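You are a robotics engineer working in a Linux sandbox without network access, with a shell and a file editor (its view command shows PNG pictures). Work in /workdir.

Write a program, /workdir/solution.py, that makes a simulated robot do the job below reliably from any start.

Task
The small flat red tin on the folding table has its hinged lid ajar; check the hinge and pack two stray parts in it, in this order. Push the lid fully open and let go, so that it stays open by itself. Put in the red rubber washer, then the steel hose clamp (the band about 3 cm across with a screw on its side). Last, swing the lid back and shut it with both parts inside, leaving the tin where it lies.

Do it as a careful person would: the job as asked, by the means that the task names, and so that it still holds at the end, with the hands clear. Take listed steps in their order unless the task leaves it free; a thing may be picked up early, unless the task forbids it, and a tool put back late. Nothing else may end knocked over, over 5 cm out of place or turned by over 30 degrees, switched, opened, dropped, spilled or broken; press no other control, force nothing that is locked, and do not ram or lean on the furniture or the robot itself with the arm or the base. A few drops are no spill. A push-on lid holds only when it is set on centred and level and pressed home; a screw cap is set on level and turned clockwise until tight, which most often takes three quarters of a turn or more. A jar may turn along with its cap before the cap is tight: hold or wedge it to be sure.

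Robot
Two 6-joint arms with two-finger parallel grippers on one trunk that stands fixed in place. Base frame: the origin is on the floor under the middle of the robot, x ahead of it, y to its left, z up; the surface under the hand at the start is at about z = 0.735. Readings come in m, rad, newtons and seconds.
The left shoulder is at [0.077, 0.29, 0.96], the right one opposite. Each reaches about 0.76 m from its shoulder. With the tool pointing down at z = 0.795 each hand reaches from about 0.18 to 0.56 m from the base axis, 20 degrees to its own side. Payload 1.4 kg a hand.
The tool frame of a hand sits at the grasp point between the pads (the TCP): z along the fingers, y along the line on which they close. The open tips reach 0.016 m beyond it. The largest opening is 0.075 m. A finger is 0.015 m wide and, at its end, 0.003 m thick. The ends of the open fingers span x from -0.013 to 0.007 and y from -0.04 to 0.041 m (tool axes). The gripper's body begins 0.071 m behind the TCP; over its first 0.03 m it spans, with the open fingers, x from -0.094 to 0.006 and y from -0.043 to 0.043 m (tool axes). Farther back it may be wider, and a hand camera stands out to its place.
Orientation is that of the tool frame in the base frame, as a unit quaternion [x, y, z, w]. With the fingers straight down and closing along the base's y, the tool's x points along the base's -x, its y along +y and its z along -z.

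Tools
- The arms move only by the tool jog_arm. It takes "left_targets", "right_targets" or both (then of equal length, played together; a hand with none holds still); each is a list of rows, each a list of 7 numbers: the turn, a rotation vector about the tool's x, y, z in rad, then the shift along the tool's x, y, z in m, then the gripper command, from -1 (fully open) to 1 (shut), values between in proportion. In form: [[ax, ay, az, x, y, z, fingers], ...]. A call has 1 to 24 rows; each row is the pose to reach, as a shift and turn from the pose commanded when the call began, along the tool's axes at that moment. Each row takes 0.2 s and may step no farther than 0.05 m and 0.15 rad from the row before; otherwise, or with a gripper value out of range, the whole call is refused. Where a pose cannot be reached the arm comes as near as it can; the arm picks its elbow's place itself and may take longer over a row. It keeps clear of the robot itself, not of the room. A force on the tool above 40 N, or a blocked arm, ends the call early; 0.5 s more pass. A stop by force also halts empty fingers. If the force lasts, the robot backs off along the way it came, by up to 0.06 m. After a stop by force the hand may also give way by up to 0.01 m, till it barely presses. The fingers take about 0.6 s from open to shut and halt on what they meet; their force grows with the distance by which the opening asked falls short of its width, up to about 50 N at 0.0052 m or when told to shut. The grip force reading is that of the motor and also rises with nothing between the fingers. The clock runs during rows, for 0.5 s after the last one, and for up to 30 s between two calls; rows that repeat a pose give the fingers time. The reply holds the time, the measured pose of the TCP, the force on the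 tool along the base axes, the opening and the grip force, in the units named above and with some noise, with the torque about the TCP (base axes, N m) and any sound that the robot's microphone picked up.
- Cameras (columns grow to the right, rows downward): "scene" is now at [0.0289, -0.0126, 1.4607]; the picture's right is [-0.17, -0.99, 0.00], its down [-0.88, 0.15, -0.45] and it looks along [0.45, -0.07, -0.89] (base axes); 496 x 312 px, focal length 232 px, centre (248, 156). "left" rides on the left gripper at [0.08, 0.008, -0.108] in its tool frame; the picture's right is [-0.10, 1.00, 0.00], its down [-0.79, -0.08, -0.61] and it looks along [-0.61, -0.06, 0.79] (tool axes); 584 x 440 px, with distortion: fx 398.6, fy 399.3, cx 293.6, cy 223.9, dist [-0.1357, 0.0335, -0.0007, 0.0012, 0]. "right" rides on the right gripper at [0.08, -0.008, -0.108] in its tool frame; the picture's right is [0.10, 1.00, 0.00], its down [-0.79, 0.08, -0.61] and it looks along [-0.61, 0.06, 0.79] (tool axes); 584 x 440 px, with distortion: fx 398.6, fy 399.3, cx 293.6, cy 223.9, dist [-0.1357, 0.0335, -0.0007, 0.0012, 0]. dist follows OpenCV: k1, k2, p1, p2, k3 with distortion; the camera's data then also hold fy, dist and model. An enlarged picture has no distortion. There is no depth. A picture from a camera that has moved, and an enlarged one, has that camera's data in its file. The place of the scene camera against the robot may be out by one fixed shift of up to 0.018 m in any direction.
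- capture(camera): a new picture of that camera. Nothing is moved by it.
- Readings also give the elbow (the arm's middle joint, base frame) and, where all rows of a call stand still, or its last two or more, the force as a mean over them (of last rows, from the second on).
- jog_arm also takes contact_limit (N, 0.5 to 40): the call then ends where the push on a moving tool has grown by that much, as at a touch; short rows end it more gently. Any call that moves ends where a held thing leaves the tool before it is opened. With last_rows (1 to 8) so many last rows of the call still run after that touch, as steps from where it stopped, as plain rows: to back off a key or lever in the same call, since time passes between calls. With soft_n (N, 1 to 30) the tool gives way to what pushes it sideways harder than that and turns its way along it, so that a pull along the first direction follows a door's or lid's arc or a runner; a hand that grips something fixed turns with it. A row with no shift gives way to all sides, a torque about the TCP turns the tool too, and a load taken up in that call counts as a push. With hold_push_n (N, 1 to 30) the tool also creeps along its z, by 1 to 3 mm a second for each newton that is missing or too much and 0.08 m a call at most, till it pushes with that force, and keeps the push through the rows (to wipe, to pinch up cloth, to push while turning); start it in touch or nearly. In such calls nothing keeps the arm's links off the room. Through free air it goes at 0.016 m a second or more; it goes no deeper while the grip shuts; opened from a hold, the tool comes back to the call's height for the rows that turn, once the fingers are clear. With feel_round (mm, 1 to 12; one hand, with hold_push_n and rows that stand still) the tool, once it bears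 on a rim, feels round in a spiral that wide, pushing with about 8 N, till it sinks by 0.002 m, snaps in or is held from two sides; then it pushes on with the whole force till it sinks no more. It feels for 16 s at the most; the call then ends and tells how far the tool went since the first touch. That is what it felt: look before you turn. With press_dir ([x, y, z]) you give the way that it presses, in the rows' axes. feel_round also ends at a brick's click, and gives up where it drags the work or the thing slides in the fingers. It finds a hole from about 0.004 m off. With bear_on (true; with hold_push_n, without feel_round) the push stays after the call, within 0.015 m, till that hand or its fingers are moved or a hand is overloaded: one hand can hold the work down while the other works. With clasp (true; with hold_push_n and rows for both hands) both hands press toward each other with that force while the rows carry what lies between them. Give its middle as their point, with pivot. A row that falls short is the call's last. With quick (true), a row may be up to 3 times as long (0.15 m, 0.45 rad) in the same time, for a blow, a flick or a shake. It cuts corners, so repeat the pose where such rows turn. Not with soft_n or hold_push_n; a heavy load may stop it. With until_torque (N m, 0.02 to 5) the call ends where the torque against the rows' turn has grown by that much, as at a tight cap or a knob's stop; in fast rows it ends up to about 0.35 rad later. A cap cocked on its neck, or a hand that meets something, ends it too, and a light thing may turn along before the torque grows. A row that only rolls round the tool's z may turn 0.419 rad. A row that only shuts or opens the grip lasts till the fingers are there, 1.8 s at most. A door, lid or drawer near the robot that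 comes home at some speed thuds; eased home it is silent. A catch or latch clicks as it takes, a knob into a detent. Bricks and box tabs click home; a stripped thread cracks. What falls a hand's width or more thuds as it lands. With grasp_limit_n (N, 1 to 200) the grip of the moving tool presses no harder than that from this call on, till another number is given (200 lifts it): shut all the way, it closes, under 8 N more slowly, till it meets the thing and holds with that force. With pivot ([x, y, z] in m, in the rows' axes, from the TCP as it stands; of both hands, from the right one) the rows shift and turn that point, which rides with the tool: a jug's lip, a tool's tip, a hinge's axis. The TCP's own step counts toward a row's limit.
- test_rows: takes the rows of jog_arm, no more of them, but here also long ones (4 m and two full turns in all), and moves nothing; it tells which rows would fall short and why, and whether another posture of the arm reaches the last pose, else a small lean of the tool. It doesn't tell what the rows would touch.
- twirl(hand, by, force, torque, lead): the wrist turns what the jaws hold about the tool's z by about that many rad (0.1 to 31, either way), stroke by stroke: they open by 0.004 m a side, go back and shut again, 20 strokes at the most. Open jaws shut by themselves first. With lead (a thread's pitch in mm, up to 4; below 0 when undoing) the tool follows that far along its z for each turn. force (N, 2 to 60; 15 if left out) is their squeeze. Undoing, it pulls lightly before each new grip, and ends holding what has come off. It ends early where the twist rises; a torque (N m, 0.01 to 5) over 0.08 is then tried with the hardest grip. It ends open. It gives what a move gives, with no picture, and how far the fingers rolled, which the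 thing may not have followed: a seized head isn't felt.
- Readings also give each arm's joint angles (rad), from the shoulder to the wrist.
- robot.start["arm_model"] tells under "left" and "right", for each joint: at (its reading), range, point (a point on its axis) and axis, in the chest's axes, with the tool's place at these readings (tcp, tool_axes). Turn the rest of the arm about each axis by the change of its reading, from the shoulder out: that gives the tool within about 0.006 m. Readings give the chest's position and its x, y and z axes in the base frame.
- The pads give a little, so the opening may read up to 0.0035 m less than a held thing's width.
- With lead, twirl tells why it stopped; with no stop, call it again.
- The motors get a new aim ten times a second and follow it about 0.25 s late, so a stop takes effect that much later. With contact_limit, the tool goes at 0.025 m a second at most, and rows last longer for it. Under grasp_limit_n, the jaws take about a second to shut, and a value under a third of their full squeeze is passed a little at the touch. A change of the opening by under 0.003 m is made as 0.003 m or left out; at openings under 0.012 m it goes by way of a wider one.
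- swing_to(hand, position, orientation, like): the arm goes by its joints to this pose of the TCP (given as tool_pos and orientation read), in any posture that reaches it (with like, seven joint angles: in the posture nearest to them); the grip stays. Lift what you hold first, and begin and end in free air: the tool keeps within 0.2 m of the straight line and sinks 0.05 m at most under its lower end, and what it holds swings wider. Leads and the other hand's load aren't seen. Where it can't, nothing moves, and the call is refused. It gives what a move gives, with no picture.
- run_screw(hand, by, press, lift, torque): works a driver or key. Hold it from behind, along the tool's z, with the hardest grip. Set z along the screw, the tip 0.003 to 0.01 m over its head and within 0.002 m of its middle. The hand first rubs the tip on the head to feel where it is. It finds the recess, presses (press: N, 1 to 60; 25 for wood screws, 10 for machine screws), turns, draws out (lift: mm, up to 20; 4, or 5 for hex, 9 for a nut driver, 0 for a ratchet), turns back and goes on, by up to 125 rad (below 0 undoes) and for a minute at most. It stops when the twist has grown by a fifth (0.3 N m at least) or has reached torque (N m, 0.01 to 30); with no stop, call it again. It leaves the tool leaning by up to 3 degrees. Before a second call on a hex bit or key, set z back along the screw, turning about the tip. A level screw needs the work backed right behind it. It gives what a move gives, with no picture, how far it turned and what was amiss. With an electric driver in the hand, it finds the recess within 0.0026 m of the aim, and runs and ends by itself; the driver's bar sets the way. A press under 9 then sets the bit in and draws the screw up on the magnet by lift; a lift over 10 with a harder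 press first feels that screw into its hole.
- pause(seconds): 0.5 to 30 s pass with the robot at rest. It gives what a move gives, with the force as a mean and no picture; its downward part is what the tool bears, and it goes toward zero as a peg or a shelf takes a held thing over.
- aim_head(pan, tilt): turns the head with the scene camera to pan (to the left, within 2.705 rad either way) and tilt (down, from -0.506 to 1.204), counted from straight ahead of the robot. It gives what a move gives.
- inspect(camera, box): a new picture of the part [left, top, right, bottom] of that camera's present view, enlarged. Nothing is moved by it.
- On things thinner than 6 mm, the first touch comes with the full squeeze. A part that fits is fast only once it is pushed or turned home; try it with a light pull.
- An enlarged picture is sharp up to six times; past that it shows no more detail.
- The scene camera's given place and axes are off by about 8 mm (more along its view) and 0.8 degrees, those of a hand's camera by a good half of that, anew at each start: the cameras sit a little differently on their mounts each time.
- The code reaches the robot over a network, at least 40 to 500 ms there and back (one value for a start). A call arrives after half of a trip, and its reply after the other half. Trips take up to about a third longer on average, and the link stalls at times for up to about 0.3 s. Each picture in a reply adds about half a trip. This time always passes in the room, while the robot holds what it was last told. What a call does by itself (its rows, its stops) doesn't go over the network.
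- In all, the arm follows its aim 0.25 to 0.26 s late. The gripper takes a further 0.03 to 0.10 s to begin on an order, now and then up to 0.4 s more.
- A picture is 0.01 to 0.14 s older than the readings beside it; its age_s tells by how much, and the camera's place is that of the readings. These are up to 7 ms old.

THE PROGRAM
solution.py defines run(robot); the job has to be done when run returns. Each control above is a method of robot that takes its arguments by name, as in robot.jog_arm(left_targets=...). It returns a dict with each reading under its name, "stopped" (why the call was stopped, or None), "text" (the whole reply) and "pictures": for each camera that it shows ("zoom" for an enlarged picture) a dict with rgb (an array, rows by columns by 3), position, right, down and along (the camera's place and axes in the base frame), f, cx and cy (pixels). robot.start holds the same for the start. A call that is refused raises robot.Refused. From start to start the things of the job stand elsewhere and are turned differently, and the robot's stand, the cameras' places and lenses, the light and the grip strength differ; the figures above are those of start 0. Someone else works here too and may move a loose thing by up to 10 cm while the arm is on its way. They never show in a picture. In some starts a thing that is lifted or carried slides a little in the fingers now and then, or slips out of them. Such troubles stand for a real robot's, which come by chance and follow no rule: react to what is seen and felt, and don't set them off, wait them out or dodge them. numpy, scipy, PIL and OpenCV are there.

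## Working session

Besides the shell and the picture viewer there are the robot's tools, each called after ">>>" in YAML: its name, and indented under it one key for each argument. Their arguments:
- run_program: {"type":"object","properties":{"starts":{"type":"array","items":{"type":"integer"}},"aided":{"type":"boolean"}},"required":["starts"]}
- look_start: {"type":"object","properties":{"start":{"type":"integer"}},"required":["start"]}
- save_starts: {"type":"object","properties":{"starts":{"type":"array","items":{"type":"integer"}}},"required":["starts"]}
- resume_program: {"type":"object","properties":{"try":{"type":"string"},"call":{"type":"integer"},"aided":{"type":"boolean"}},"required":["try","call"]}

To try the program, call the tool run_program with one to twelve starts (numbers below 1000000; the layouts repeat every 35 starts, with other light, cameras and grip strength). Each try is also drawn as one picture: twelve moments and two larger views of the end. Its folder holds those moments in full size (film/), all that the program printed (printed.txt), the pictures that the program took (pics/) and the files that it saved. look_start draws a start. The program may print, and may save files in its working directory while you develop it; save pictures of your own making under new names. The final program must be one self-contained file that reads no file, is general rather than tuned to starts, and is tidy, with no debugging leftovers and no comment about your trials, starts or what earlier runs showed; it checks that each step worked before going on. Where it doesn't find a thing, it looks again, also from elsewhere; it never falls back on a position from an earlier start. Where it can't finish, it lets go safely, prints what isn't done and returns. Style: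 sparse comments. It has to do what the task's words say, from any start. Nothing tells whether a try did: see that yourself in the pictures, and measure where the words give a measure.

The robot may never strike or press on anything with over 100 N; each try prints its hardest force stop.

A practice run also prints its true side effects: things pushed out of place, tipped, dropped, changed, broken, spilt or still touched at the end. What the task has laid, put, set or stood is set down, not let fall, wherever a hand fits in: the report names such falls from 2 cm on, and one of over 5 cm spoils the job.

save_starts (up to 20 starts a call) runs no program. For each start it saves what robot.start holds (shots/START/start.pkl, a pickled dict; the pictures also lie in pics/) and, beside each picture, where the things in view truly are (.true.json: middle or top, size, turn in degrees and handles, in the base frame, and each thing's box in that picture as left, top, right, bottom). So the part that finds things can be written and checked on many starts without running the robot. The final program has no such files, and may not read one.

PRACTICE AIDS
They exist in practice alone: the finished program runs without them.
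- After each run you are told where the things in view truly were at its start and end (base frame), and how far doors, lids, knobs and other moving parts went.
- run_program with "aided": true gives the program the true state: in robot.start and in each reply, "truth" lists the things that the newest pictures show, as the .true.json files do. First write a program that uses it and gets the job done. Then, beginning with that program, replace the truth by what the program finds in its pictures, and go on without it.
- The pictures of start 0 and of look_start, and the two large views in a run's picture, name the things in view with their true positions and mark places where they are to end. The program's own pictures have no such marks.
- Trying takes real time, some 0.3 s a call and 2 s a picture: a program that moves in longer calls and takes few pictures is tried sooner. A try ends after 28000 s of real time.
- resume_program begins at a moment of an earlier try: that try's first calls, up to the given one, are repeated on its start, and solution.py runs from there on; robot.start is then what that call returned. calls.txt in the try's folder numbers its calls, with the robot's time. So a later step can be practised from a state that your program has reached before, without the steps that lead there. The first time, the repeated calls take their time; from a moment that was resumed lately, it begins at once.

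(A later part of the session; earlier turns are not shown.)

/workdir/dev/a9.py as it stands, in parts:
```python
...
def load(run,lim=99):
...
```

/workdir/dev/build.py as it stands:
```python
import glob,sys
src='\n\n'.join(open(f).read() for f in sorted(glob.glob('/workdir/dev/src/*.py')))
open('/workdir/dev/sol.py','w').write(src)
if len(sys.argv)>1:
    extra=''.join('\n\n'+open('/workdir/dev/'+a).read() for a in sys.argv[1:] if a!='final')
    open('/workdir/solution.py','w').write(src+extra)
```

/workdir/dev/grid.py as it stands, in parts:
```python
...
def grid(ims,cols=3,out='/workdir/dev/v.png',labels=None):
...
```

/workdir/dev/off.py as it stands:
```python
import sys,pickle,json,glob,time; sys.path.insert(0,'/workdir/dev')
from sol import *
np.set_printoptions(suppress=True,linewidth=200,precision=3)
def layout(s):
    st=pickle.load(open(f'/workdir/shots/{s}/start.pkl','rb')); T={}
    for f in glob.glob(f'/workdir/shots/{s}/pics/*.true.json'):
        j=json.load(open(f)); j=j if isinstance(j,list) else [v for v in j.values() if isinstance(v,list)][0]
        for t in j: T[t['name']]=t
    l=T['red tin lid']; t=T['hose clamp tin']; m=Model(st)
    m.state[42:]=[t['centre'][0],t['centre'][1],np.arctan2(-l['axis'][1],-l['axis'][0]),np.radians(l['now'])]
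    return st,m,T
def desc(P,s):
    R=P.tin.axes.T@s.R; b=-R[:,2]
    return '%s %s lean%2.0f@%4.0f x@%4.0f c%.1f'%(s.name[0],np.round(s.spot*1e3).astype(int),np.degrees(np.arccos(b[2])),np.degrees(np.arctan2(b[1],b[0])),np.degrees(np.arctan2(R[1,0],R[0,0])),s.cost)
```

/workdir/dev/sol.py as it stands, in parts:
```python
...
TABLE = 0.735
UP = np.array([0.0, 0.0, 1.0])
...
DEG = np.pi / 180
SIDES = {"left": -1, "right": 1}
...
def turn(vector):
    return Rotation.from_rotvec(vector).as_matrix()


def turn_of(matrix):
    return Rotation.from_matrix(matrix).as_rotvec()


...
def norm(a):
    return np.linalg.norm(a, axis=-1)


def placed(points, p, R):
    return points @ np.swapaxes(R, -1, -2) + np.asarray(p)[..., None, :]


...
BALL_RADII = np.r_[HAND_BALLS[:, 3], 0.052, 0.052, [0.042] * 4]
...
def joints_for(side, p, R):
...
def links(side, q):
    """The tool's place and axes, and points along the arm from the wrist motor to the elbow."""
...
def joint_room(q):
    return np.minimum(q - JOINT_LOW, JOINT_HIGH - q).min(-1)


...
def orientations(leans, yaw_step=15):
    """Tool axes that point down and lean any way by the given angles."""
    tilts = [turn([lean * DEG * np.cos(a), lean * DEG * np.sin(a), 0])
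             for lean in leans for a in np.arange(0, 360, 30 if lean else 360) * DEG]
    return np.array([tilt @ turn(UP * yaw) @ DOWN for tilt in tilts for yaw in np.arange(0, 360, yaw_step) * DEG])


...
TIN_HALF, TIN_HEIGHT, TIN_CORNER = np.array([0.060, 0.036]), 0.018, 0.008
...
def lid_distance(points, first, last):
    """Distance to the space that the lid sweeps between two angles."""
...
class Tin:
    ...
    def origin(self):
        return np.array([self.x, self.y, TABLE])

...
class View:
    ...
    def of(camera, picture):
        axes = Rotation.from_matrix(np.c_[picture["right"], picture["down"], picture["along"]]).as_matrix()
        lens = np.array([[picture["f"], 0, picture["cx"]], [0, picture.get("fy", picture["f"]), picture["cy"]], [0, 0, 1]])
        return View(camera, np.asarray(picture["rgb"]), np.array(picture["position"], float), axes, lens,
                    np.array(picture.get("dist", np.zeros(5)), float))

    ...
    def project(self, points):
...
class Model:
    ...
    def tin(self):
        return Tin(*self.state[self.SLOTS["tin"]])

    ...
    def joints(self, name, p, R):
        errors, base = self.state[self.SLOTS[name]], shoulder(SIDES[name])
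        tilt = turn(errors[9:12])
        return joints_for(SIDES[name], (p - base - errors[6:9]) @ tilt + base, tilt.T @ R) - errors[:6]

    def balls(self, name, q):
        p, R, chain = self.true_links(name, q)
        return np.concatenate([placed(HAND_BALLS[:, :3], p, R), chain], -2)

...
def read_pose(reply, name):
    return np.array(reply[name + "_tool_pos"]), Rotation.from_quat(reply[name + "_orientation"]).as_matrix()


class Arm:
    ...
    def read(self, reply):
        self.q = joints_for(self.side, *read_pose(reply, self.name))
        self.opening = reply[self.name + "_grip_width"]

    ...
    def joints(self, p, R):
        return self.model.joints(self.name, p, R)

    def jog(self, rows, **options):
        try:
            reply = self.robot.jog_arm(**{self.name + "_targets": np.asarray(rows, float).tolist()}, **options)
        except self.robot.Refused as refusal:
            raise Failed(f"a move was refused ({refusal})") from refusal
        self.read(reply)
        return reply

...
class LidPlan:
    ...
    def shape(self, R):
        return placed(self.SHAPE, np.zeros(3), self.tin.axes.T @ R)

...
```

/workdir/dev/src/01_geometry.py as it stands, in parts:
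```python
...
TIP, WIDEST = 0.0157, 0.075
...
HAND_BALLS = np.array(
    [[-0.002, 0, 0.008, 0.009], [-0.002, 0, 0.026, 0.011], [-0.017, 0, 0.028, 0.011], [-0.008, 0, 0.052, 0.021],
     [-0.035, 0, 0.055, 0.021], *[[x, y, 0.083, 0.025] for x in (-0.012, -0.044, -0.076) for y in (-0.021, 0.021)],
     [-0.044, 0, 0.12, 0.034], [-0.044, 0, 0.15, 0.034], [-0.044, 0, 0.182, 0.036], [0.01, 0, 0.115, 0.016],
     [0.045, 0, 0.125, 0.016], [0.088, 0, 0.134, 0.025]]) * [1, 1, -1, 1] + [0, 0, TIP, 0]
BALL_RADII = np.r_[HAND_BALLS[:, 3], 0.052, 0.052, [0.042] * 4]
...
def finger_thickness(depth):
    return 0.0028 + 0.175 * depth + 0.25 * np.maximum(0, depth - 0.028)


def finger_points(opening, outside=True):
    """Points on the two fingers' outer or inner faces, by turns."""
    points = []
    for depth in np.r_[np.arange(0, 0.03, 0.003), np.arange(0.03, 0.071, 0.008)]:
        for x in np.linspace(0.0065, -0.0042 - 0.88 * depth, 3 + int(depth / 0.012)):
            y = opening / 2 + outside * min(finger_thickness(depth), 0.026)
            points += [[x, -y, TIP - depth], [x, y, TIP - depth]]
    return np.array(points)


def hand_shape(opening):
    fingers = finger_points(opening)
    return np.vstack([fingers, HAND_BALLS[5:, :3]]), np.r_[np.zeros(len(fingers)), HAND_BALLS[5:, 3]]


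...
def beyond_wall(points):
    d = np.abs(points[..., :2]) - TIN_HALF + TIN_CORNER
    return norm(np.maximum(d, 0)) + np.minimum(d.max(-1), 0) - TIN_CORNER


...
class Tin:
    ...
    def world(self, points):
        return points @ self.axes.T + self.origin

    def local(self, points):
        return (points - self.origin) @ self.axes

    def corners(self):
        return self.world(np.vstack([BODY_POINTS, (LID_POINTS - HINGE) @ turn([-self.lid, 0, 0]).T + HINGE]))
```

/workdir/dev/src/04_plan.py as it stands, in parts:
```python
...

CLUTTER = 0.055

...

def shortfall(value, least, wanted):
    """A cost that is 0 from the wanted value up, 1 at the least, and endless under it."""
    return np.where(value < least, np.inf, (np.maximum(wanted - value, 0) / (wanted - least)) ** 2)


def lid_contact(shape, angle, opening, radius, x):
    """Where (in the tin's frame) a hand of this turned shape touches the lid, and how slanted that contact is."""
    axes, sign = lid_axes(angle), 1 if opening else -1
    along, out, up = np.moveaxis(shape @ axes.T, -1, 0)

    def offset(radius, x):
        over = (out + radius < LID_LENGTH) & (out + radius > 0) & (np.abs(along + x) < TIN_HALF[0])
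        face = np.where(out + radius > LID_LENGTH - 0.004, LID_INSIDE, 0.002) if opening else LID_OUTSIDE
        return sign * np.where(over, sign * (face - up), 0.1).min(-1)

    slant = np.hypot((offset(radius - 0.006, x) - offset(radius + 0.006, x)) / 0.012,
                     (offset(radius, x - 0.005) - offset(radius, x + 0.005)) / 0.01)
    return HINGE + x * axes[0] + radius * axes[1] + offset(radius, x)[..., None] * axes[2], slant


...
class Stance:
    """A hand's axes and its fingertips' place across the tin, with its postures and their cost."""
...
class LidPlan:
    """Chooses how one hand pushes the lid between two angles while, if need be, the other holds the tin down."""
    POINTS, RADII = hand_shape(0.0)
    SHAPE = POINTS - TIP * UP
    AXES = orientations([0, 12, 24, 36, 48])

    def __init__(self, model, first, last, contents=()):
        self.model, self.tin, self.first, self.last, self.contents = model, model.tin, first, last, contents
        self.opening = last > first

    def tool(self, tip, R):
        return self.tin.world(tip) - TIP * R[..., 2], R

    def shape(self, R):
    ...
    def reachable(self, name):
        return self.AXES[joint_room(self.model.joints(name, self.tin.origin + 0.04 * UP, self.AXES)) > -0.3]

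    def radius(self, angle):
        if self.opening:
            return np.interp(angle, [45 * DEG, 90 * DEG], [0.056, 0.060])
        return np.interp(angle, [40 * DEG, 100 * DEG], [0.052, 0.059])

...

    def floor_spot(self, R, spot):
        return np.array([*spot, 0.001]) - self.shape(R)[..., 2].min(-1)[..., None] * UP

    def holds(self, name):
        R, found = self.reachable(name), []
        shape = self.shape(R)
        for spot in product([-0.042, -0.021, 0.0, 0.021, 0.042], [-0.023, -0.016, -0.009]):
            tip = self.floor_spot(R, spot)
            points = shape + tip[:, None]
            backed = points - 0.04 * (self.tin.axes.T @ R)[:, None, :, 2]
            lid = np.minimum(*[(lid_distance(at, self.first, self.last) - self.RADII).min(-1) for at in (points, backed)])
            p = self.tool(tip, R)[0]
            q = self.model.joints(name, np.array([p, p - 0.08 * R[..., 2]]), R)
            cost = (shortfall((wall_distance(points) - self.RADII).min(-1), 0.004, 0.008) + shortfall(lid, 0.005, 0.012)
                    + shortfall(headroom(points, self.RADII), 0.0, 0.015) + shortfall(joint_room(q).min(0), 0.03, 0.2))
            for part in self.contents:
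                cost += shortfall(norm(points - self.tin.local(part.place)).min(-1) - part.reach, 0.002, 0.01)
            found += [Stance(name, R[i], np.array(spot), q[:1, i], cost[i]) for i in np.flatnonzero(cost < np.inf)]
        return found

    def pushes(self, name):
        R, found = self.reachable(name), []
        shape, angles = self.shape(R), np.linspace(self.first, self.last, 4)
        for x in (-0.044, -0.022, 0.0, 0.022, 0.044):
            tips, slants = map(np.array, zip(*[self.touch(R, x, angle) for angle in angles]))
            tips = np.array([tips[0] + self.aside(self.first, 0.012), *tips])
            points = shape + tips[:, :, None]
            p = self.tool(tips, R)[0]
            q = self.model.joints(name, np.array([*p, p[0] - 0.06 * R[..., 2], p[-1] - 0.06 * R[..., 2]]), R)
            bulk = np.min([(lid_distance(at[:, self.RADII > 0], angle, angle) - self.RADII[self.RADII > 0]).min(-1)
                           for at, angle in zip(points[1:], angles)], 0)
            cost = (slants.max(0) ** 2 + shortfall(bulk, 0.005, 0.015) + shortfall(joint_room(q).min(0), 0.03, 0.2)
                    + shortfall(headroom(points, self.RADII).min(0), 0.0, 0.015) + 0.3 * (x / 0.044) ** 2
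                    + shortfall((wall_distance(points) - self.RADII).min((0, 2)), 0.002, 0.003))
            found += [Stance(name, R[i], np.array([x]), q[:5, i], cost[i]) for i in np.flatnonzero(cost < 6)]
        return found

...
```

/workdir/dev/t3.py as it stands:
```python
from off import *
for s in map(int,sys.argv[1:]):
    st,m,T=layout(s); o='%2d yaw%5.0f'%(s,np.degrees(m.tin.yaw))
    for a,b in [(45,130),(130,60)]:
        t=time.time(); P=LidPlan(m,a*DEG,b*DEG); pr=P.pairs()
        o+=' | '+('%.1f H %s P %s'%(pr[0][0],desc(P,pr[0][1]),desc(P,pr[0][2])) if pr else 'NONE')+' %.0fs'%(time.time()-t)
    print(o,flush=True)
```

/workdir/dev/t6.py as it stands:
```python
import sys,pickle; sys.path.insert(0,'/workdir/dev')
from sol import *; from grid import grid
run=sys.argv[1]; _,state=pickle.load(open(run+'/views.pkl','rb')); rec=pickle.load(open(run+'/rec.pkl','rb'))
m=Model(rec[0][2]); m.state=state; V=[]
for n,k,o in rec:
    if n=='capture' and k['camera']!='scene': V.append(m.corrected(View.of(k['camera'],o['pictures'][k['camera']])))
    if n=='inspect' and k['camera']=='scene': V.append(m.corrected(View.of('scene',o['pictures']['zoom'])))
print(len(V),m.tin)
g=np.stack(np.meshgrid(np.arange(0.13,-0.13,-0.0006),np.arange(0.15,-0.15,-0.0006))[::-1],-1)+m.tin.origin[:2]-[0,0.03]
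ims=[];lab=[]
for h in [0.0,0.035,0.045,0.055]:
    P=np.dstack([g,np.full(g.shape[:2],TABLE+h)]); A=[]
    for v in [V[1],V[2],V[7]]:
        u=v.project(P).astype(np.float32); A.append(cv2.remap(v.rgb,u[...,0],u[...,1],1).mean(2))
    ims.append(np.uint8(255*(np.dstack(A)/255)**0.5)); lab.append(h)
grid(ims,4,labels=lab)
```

View /workdir/dev/v.png

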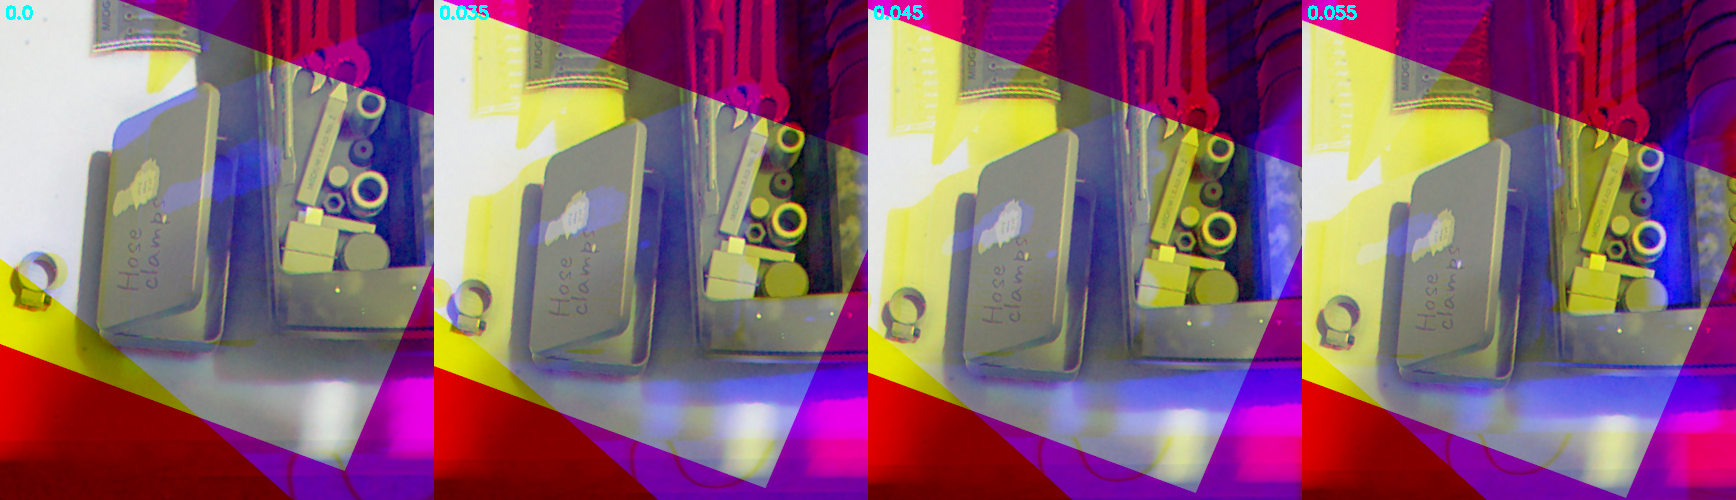

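```bash
cd /workdir; cat >> dev/t6.py <<'E'
T={}
for n,k,o in rec:
    for t in o.get('truth') or []: T[t['name']]=t
for n in ['tote tray','toilet flapper','bagged supply tube','spline roller','cement can']: print(T.get(n))
ims=[];lab=[]
for h in [0.035,0.05]:
  P=np.dstack([g,np.full(g.shape[:2],TABLE+h)])
  for i in [2,3,4,8,9]:
    u=V[i].project(P).astype(np.float32); im=np.uint8(255*(cv2.remap(V[i].rgb,u[...,0],u[...,1],1)/255)**0.45)[100:,100:].copy()
    im[:,::50]=(0,255,0); im[::50]=(0,255,0); ims.append(im); lab.append(f'{h} {i} {np.round(V[i].position[:2],2)}')
grid(ims,5,labels=lab)
E
python dev/t6.py runs/012_start3
```

```text
14 Tin(x=np.float64(0.3744014927950889), y=np.float64(-0.08584238749419795), yaw=np.float64(6.1924538406350305), lid=np.float64(0.7828178211855082))
{'name': 'tote tray', 'centre': [0.541, -0.244, 0.763], 'size': [0.46, 0.232, 0.057], 'yaw': 3.0, 'tilt': 0, 'foot_top_z': [0.735, 0.792], 'handles': [[0.551, -0.241, 0.785]]}
{'name': 'toilet flapper', 'centre': [0.538, 0.09, 0.754], 'size': [0.114, 0.072, 0.039], 'yaw': -23.0, 'tilt': 0, 'foot_top_z': [0.735, 0.774]}
{'name': 'bagged supply tube', 'centre': [0.546, 0.259, 0.745], 'size': [0.358, 0.058, 0.02], 'yaw': -2.0, 'tilt': 0, 'foot_top_z': [0.735, 0.755]}
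{'name': 'spline roller', 'centre': [0.612, -0.022, 0.747], 'size': [0.191, 0.023, 0.023], 'yaw': -48.0, 'tilt': 40, 'foot_top_z': [0.731, 0.763]}
None
```

View /workdir/dev/v.png

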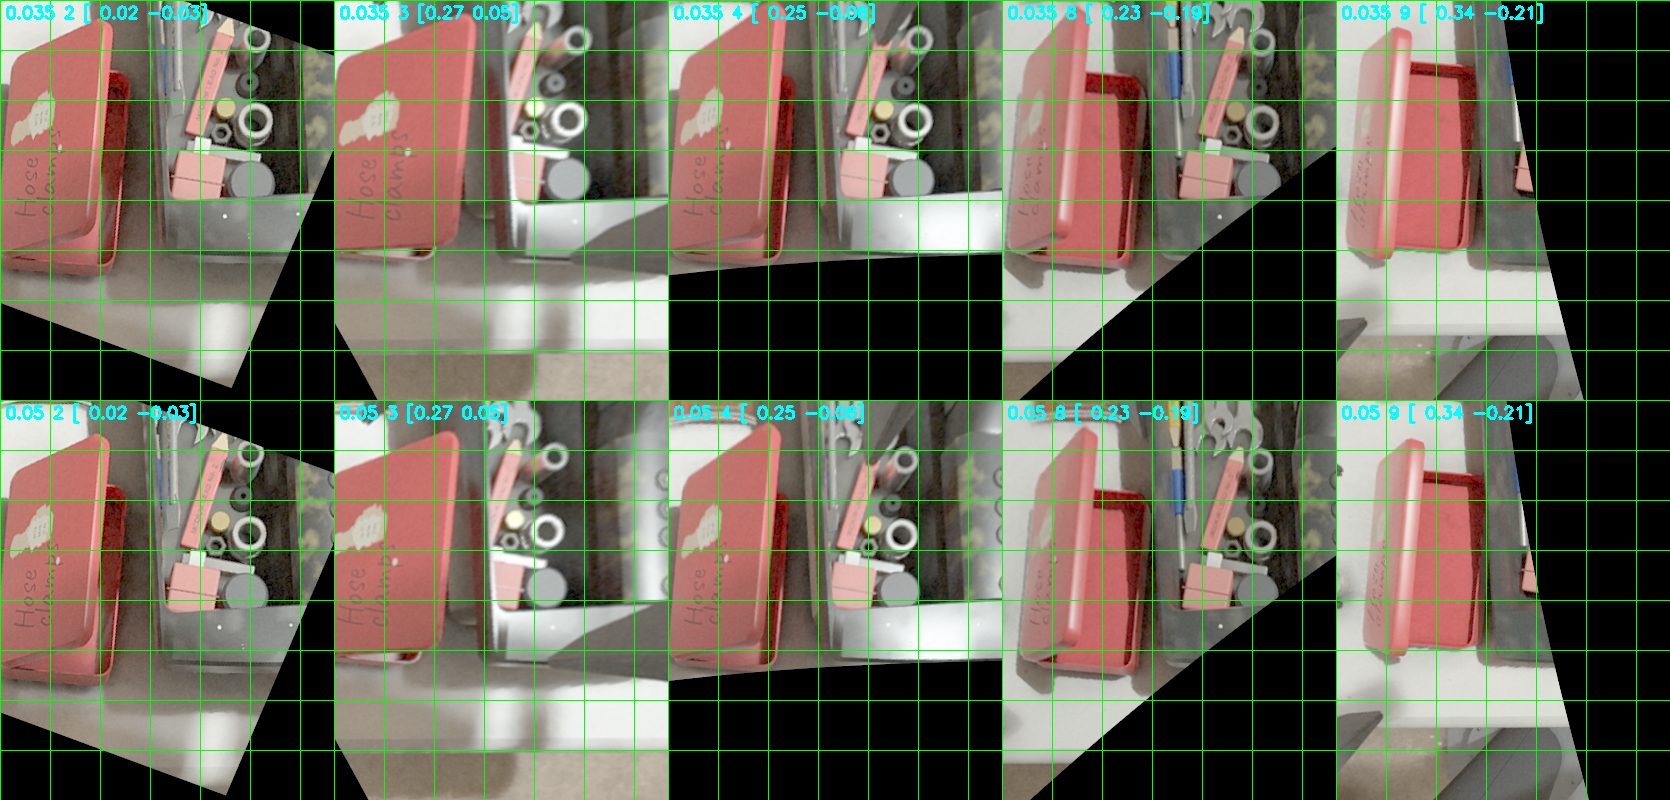

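```bash
cd /workdir/dev; cat > t7.py <<'E'
from off import *; from grid import grid
ims=[]
for s in range(35):
    st,m,T=layout(s); v=View.of('scene',st['pictures']['scene'])
    g=np.stack(np.meshgrid(np.arange(0.2,-0.2,-0.0017),np.arange(0.2,-0.2,-0.0017))[::-1],-1)+m.tin.origin[:2]
    u=v.project(np.dstack([g,np.full(g.shape[:2],TABLE)])).astype(np.float32)
    ims.append(np.uint8(255*(cv2.remap(v.rgb,u[...,0],u[...,1],cv2.INTER_CUBIC)/255)**0.7))
grid(ims,7,labels=list(range(35)))
E
python t7.py
```

```text
(no output)
```

View /workdir/dev/v.png

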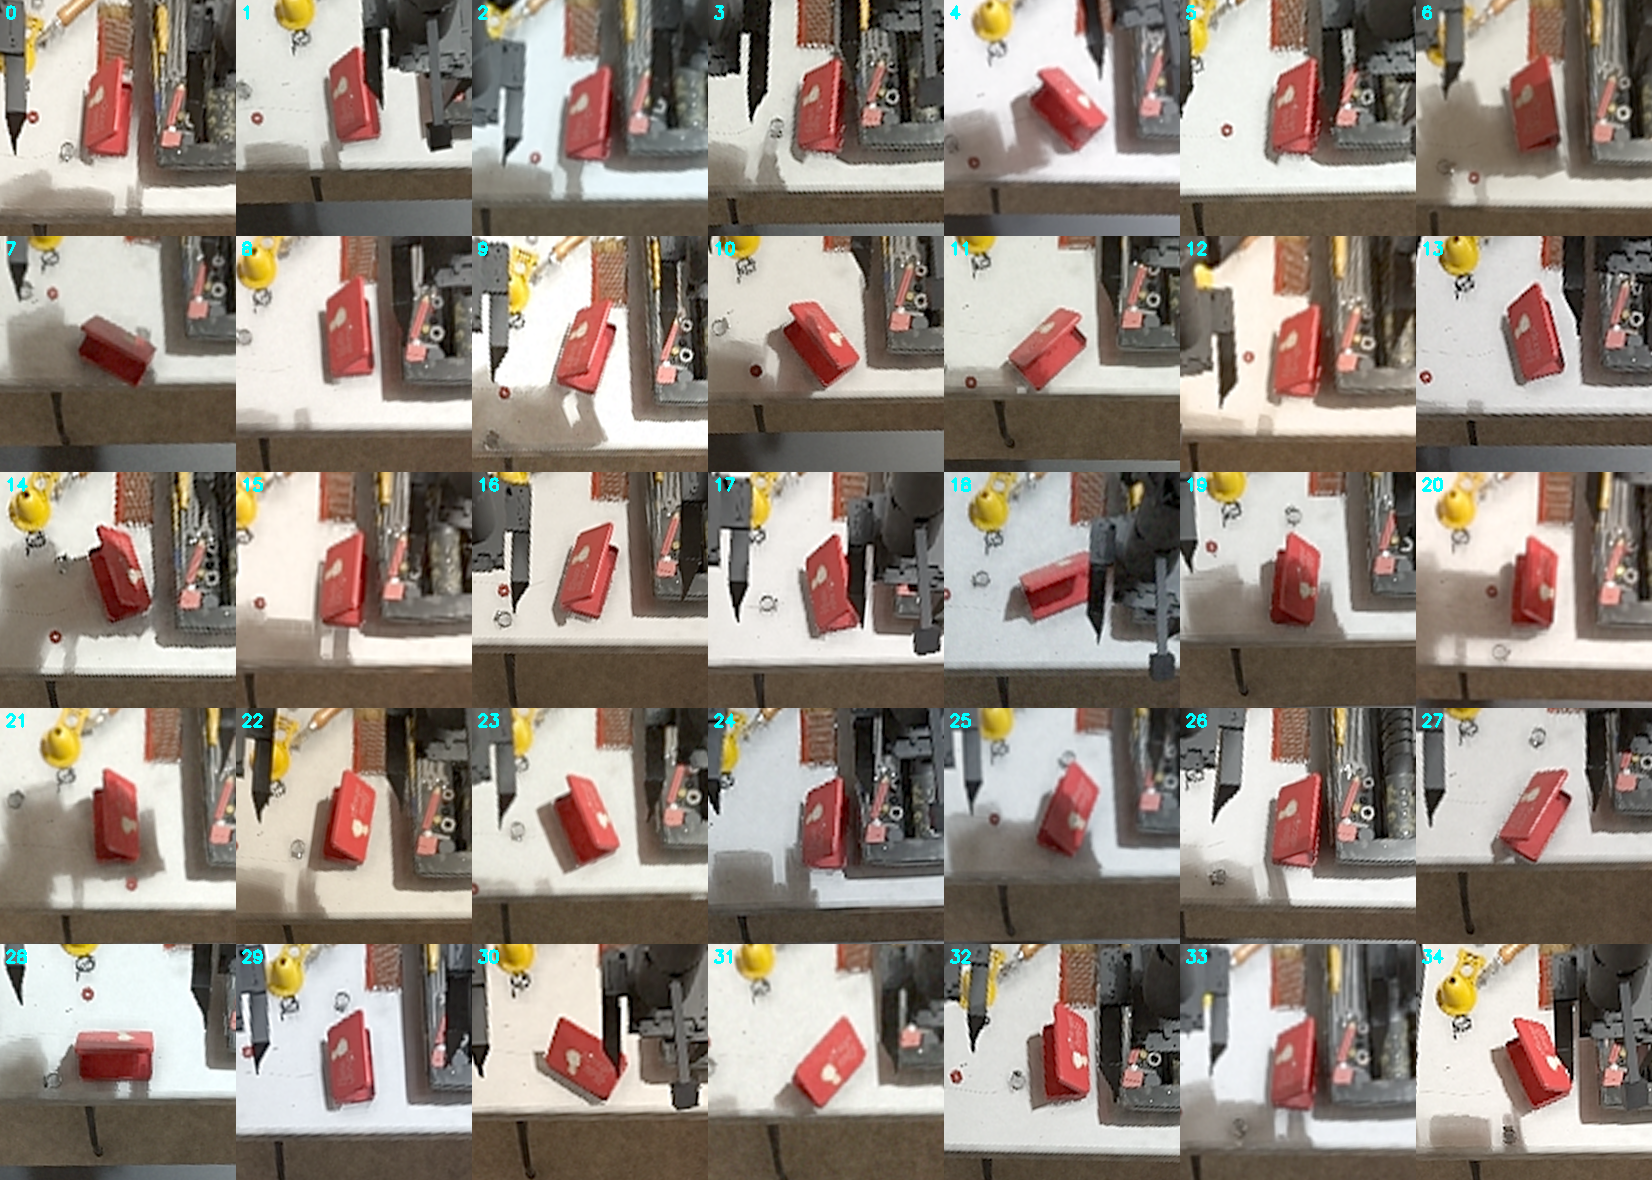

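```bash
cd /workdir/dev/src && python - <<'E'
s=open('01_geometry.py').read()
s=s.replace('''*[[x, y, 0.083, 0.025] for x in (-0.012, -0.044, -0.076) for y in (-0.021, 0.021)],''','''*[[x, y, 0.088, 0.026] for x in (-0.012, -0.044, -0.076) for y in (-0.021, 0.021)],''')
s=s.replace('''[0.01, 0, 0.115, 0.016],
     [0.045, 0, 0.125, 0.016]''','''[0.005, 0, 0.162, 0.016],
     [0.045, 0, 0.15, 0.016]''')
s=s.replace('''    for depth in np.r_[np.arange(0, 0.03, 0.003), np.arange(0.03, 0.071, 0.008)]:
        for x in np.linspace(0.0065, -0.0042 - 0.88 * depth, 3 + int(depth / 0.012)):
            y = opening / 2 + outside * min(finger_thickness(depth), 0.026)
''','''    for depth in np.r_[np.arange(0, 0.03, 0.003), np.arange(0.03, 0.08, 0.008)]:
        heel = np.interp(depth, [0, 0.052, 0.066], [-0.0042, -0.05, -0.092])
        for x in np.linspace(0.0065, heel, 3 + int(depth / 0.012)):
            y = opening / 2 + outside * finger_thickness(depth)
''')
s=s.replace('''    return 0.0028 + 0.175 * depth + 0.25 * np.maximum(0, depth - 0.028)''','''    return np.interp(depth, [0, 0.028, 0.068], [0.0028, 0.0077, 0.026])''')
s=s.replace('''    fingers = finger_points(opening)
    return np.vstack([fingers, HAND_BALLS[5:, :3]]), np.r_[np.zeros(len(fingers)), HAND_BALLS[5:, 3]]''','''    """Points on the fingers and their rails, then balls for the motor and the camera, and all their radii."""
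    rails = product(np.linspace(-0.094, 0.006, 7), np.linspace(-0.044, 0.044, 5), [TIP - 0.087, TIP - 0.105])
    points = np.vstack([finger_points(opening), list(rails)])
    return np.vstack([points, HAND_BALLS[11:, :3]]), np.r_[np.zeros(len(points)), HAND_BALLS[11:, 3]]''')
open('01_geometry.py','w').write(s)
s=open('04_plan.py').read()
a=s.index('CLUTTER = 0.055'); b=s.index('def shortfall')
s=s[:a]+s[b:]
s=s.replace('''    def __init__(self, model, first, last, contents=()):
        self.model, self.tin, self.first, self.last, self.contents = model, model.tin, first, last, contents
        self.opening = last > first
''','''    def __init__(self, model, ground, first, last, contents=()):
        self.model, self.tin, self.ground, self.contents = model, model.tin, ground, contents
        self.first, self.last, self.opening = first, last, last > first

    def headroom(self, points):
        """How far a hand stays over what stands round the tin."""
        over = points[..., 2] - self.RADII - self.ground.height(self.tin.world(points))
        return np.where(beyond_wall(points) + self.RADII > 0.008, over, 1.0).min(-1)
''')
s=s.replace('headroom(points, self.RADII)','self.headroom(points)')
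open('04_plan.py','w').write(s)
E
cd ..; python build.py; cat >> off.py <<'E'
class Prior:
    def __init__(s,tin): s.tin=tin; s.edge=tin.corners()[:60,1].min()-0.006
    def height(s,P):
        return np.where(P[...,1]<s.edge,0.052,np.where(beyond_wall(s.tin.local(P))>0.04,0.04,0.015))
E
sed -i 's/P=LidPlan(m,a/P=LidPlan(m,Prior(m.tin),a/' t3.py; export OMP_NUM_THREADS=1 OPENBLAS_NUM_THREADS=1; (python t3.py 0 1 2 4 7 10 11 14 > /tmp/a &  python t3.py 18 19 20 25 28 30 31 34 > /tmp/b; wait); cat /tmp/a /tmp/b
```

```text
 0 yaw   -4 | NONE 6s | NONE 5s
 1 yaw    6 | NONE 5s | NONE 6s
 2 yaw   -5 | NONE 6s | 3.4 H r [-42 -16] lean24@-145 x@ 168 c2.4 P l [0] lean48@  95 x@-175 c0.1 5s
 4 yaw -135 | 8.3 H l [-42  -9] lean36@-105 x@ 178 c1.4 P r [44] lean48@ -15 x@ -71 c3.1 5s | 1.1 H l [-21  -9] lean36@-135 x@ 174 c0.1 P r [-22] lean48@  45 x@ -45 c0.5 5s
 7 yaw -119 | NONE 5s | 1.1 H l [-21  -9] lean36@-121 x@ 174 c0.2 P r [0] lean48@  29 x@ -61 c0.6 5s
10 yaw -142 | NONE 5s | 1.2 H l [-21  -9] lean36@ -68 x@  10 c0.4 P r [-44] lean48@  52 x@ -38 c0.6 5s
11 yaw  -46 | NONE 5s | 1.0 H r [-21  -9] lean36@-134 x@ 175 c0.1 P l [0] lean48@ 136 x@-134 c0.3 5s
14 yaw -161 | NONE 5s | NONE 5s
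18 yaw  -69 | NONE 6s | 1.5 H r [-21  -9] lean36@ -51 x@  14 c0.1 P l [-44] lean48@ 159 x@-145 c1.2 5s
19 yaw  174 | NONE 5s | NONE 5s
20 yaw  177 | NONE 5s | NONE 5s
25 yaw  158 | NONE 5s | NONE 5s
28 yaw  -90 | NONE 5s | 2.0 H r [21 -9] lean36@ -60 x@   5 c0.3 P l [0] lean36@ 150 x@ -12 c1.2 5s
30 yaw   59 | NONE 5s | 1.2 H r [ 0 -9] lean36@-119 x@ 176 c0.5 P l [22] lean48@  91 x@   1 c0.2 5s
31 yaw  138 | NONE 5s | 1.1 H l [21 -9] lean36@ -48 x@  17 c0.1 P r [22] lean48@  72 x@ 172 c0.2 5s
34 yaw -156 | NONE 5s | NONE 5s
```

```bash
cd /workdir/dev/src && python - <<'E'
s=open('04_plan.py').read()
a=s.index('    def floor_spot'); b=s.index('    def pushes')
s=s[:a]+'''    def resting(self, R, spot):
        """The fingertips' place when lowered onto the tin at this spot, and how slanted that contact is."""
        edges = placed(self.EDGES, np.zeros(3), self.tin.axes.T @ R)

        def height(x, y):
            outside = beyond_wall(edges + [spot[0] + x, spot[1] + y, 0])
            return (np.where(np.abs(outside + 0.0006) < 0.0008, TIN_HEIGHT, 0.001) - edges[..., 2]).max(-1)

        z = height(0, 0)
        slant = np.max([np.abs(height(*step) - z) / 0.003 for step in [(0.003, 0), (-0.003, 0), (0, 0.003), (0, -0.003)]], 0)
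        return np.array([*spot, 0]) + z[..., None] * UP, slant

    def holds(self, name):
        R, found = self.reachable(name), []
        for spot in self.SPOTS:
            tip, slant = self.resting(R, spot)
            tip, slant, axes = tip[slant < 0.75], slant[slant < 0.75], R[slant < 0.75]
            points = self.shape(axes) + tip[:, None]
            backed = points + 0.01 * UP - 0.04 * (self.tin.axes.T @ axes)[:, None, :, 2]
            lid = np.minimum(*[(lid_distance(at, self.first, self.last) - self.RADII).min(-1) for at in (points, backed)])
            p = self.tool(tip, axes)[0]
            q = self.model.joints(name, np.array([p, p - 0.07 * axes[..., 2]]), axes)
            cost = (3 * slant**2 + (tip[:, 2] > 0.006) + shortfall(lid, 0.004, 0.012)
                    + shortfall(self.headroom(points), 0.0, 0.012) + shortfall(joint_room(q).min(0), 0.03, 0.2))
            for part in self.contents:
                cost += shortfall(norm(points - self.tin.local(part.place)).min(-1) - part.reach, 0.002, 0.01)
            found += [Stance(name, axes[i], np.array(spot), q[:1, i], cost[i]) for i in np.flatnonzero(cost < np.inf)]
        return found

'''+s[b:]
s=s.replace('''    AXES = orientations([0, 12, 24, 36, 48])
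''','''    EDGES = np.vstack([np.linspace([a, s * 0.0028, 0], end, count) for a, b in [(0.0065, 0.0065), (-0.0042, -0.0306)]
                       for s in (-1, 1) for end, count in [([b, s * 0.0085, -0.03], 32), ([0.0023 - a, s * 0.0028, 0], 6),
                                                           ([a, 0, 0], 3)]])
    AXES = orientations([0, 12, 24, 36, 48])
    SPOTS = [*product([-0.042, -0.021, 0.0, 0.021, 0.042], [-0.009, -0.018, -0.0345]),
             *product([-0.0585, 0.0585], [-0.024, -0.014])]
''').replace("([0.0023 - a, s * 0.0028, 0], 6)","([0.0011, s * 0.0028, 0], 6)")
s=s.replace("return np.interp(angle, [45 * DEG, 90 * DEG], [0.056, 0.060])","return np.interp(angle / DEG, [45, 72, 105], [0.057, 0.062, 0.059])")
s=s.replace("(offset(radius - 0.006, x) - offset(radius + 0.006, x)) / 0.012","(offset(radius - 0.002, x) - offset(radius + 0.008, x)) / 0.01")
open('04_plan.py','w').write(s)
E
cd ..; python build.py; export OMP_NUM_THREADS=1 OPENBLAS_NUM_THREADS=1; (python t3.py 0 1 2 4 7 10 11 14 > /tmp/a &  python t3.py 18 19 20 25 28 30 31 34 > /tmp/b; wait); cat /tmp/a /tmp/b
cat > t4.py <<'E'
from off import *
st,m,T=layout(int(sys.argv[1]))
for a,b in [(45,130),(130,60)]:
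    P=LidPlan(m,Prior(m.tin),a*DEG,b*DEG)
    for n in SIDES:
        H=sorted(P.holds(n),key=lambda s:s.cost); U=sorted(P.pushes(n),key=lambda s:s.cost); print(a,n,len(P.reachable(n)),len(H),len(U))
        for s in H[:3]+U[:3]: print('    ',desc(P,s))
E
```

```text
 0 yaw   -4 | NONE 7s | 1.8 H r [-58 -24] lean24@-146 x@ -56 c1.2 P l [-22] lean48@  94 x@-176 c0.2 7s
 1 yaw    6 | 4.3 H l [-58 -14] lean48@ 144 x@  64 c2.8 P r [0] lean24@ -66 x@ 176 c0.6 7s | 1.6 H r [ 58 -14] lean24@ -96 x@ 174 c1.0 P l [22] lean48@  84 x@-176 c0.2 7s
 2 yaw   -5 | 4.6 H l [-58 -24] lean36@ 155 x@  65 c2.2 P r [0] lean24@ -55 x@-173 c1.2 7s | 1.8 H r [-58 -24] lean24@-145 x@ -55 c1.2 P l [-22] lean48@  95 x@-175 c0.2 7s
 4 yaw -135 | 2.3 H l [-58 -24] lean36@-135 x@ -57 c1.3 P r [-22] lean48@ -15 x@  75 c0.4 17s | 0.8 H l [-21  -9] lean36@-105 x@-170 c0.0 P r [-22] lean48@  45 x@ -45 c0.5 7s
 7 yaw -119 | 2.5 H r [ 21 -34] lean36@  -1 x@  89 c1.3 P l [-22] lean48@-151 x@ 153 c0.3 16s | 0.8 H l [-21  -9] lean36@ -91 x@ -13 c0.1 P r [0] lean24@  59 x@ -88 c0.5 8s
10 yaw -142 | 2.5 H l [-58 -24] lean36@-128 x@ -50 c1.2 P r [-22] lean48@  -8 x@  82 c0.6 18s | 0.8 H l [-21 -18] lean36@ -38 x@  13 c0.0 P r [-44] lean48@  52 x@ -38 c0.6 8s
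11 yaw  -46 | 3.2 H l [-42 -34] lean48@-164 x@ 116 c1.7 P r [0] lean24@ -44 x@ 169 c0.8 13s | 0.7 H r [ 0 -9] lean36@ -74 x@  -9 c0.0 P l [0] lean48@ 136 x@-134 c0.4 11s
14 yaw -161 | 3.0 H l [-58 -24] lean36@-109 x@ -31 c1.1 P r [0] lean48@  11 x@ 101 c0.9 14s | NONE 6s
18 yaw  -69 | 3.2 H l [-58 -24] lean36@-141 x@ -63 c1.5 P r [0] lean36@ -21 x@  30 c0.6 11s | 1.4 H r [-21  -9] lean36@ -51 x@  27 c0.1 P l [-44] lean48@ 159 x@-145 c1.1 7s
19 yaw  174 | 2.2 H l [-42 -34] lean12@-144 x@  82 c1.2 P r [0] lean48@   6 x@  96 c0.5 12s | NONE 6s
20 yaw  177 | 2.5 H l [-42 -34] lean12@-147 x@  79 c1.2 P r [0] lean48@   3 x@  93 c0.6 12s | NONE 7s
25 yaw  158 | 2.6 H l [-21 -34] lean12@-128 x@  97 c1.2 P r [22] lean48@  22 x@ 112 c0.7 10s | NONE 6s
28 yaw  -90 | 2.8 H l [-42 -34] lean36@-150 x@ -60 c1.6 P r [0] lean48@ -30 x@  39 c0.5 12s | 1.4 H r [ 0 -9] lean36@ -60 x@  18 c0.1 P l [-22] lean36@ 150 x@   6 c1.1 8s
30 yaw   59 | 2.7 H r [  0 -34] lean24@-179 x@  91 c1.2 P l [44] lean24@  31 x@ 121 c0.7 7s | 0.7 H r [ 0 -9] lean36@-119 x@ 176 c0.1 P l [22] lean48@  91 x@   1 c0.2 10s
31 yaw  138 | 3.0 H l [  0 -34] lean36@ -18 x@  60 c1.2 P r [-44] lean24@ 132 x@  56 c1.1 6s | 0.6 H l [ 0 -9] lean36@ -78 x@  -0 c0.1 P r [22] lean48@  72 x@ 172 c0.2 8s
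34 yaw -156 | 2.7 H l [-58 -24] lean36@-114 x@ -36 c1.2 P r [0] lean48@   6 x@  96 c0.5 12s | NONE 6s
```

```bash
cd /workdir/dev; export OMP_NUM_THREADS=1 OPENBLAS_NUM_THREADS=1; cat > t4.py <<'E'
from off import *
st,m,T=layout(int(sys.argv[1]))
for a,b in [(45,130)]:
    P=LidPlan(m,Prior(m.tin),a*DEG,b*DEG); S={}
    for n in SIDES:
        H=sorted(P.holds(n),key=lambda s:s.cost); U=sorted(P.pushes(n),key=lambda s:s.cost); print(a,n,len(P.reachable(n)),len(H),len(U)); S[n]=H,U
        for s in H[:4]+U[:4]: print('    ',desc(P,s))
    for h,p in [('left','right'),('right','left')]:
        res=[]
        for H in S[h][0]:
            B=m.balls(h,H.postures[0])
            for U in S[p][1]:
                d=(cdist(B,m.balls(p,U.postures).reshape(-1,3))-BALL_RADII[:,None]-np.tile(BALL_RADII,5)); i,j=np.unravel_index(d.argmin(),d.shape); res.append((d.min(),i,j%23,j//23,H,U))
        for r in sorted(res,key=lambda r:-r[0])[:4]: print(np.round(r[:4],3),desc(P,r[4]),desc(P,r[5]))
E
python t4.py 0
```

```text
45 left 701 16 20
     l [-58 -24] lean36@ 154 x@  64 c2.2
     l [-58 -14] lean36@ 154 x@  64 c2.6
     l [-58 -24] lean24@ 154 x@  36 c2.6
     l [-58 -14] lean36@ 154 x@  76 c2.7
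     l [-44] lean48@-146 x@ 158 c0.8
     l [-44] lean36@-146 x@ 178 c1.3
     l [-44] lean48@-176 x@ 143 c1.4
     l [-44] lean48@-146 x@ 145 c1.4
45 right 709 22 101
     r [-58 -14] lean36@-146 x@ -56 c1.6
     r [-58 -14] lean36@-146 x@ -68 c1.8
     r [-58 -24] lean24@-146 x@ -42 c1.8
     r [-58 -24] lean24@-146 x@ -56 c1.9
     r [-22] lean36@ -86 x@-176 c0.4
     r [-22] lean24@-116 x@-178 c0.5
     r [0] lean48@-146 x@ 158 c0.6
     r [-22] lean36@-116 x@ 179 c0.6
[ 0.009  8.    16.     4.   ] l [-58 -24] lean48@ 154 x@  74 c3.2 r [0] lean48@ -86 x@-176 c0.7
[ 0.009  8.    16.     4.   ] l [-58 -14] lean48@ 154 x@  74 c3.3 r [0] lean48@ -86 x@-176 c0.7
[ 0.008  6.    16.     4.   ] l [-58 -14] lean48@ 154 x@  74 c3.3 r [44] lean36@-116 x@ 179 c1.3
[ 0.005 10.    16.     0.   ] l [-58 -14] lean48@ 154 x@  74 c3.3 r [44] lean36@-116 x@ 166 c1.1
[-0.028 15.    11.     0.   ] r [-21 -34] lean12@-146 x@-177 c2.6 l [-44] lean36@-176 x@-176 c3.7
[-0.029  6.     4.     1.   ] r [-58 -24] lean24@-116 x@-178 c2.2 l [-44] lean48@ 154 x@  98 c5.6
[-0.03 17.   15.    2.  ] r [-58 -14] lean36@-176 x@ 119 c3.6 l [0] lean24@-176 x@-176 c5.0
[-0.03 16.   11.    0.  ] r [-21 -34] lean12@-146 x@-177 c2.6 l [-44] lean48@ 154 x@  98 c5.6
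```

```bash
cd /workdir/dev; cat > t8.py <<'E'
from off import *
import matplotlib; matplotlib.use('Agg'); import matplotlib.pyplot as plt
fig,ax=plt.subplots(2,3,figsize=(15,8))
for run in sys.argv[1:]:
  rec=pickle.load(open(f'../runs/{run}/rec.pkl','rb'))
  for h,side in SIDES.items():
    p,R=read_pose(rec[0][2],h); X=[]
    for n,k,o in rec:
        if n=='jog_arm' and h+'_targets' in k:
            r=np.array(k[h+'_targets'][-1]); p,R=p+R@r[3:6],R@turn(r[:3])
            q=joints_for(side,*read_pose(o,h)); qc=joints_for(side,p,R)
            p0,R0,_=links(side,q); p1,R1,_=links(side,q+np.eye(6)*1e-5); J=np.c_[p1-p0,turn_of(R1@R0.T)]/1e-5
            X.append(np.r_[qc-q,J@np.r_[o[h+'_force'],o[h+'_torque']]])
    X=np.array(X)
    for j in range(6): ax.flat[j].plot(X[:,j]*1e3,X[:,6+j],'.',label=run+h)
ax.flat[0].legend(); plt.savefig('v.png',dpi=80)
E
python t8.py 010_start4 012_start3 011_start2
```

```text
Traceback (most recent call last):
  File "/workdir/dev/t8.py", line 2, in <module>
    import matplotlib; matplotlib.use('Agg'); import matplotlib.pyplot as plt
    ^^^^^^^^^^^^^^^^^
ModuleNotFoundError: No module named 'matplotlib'
```

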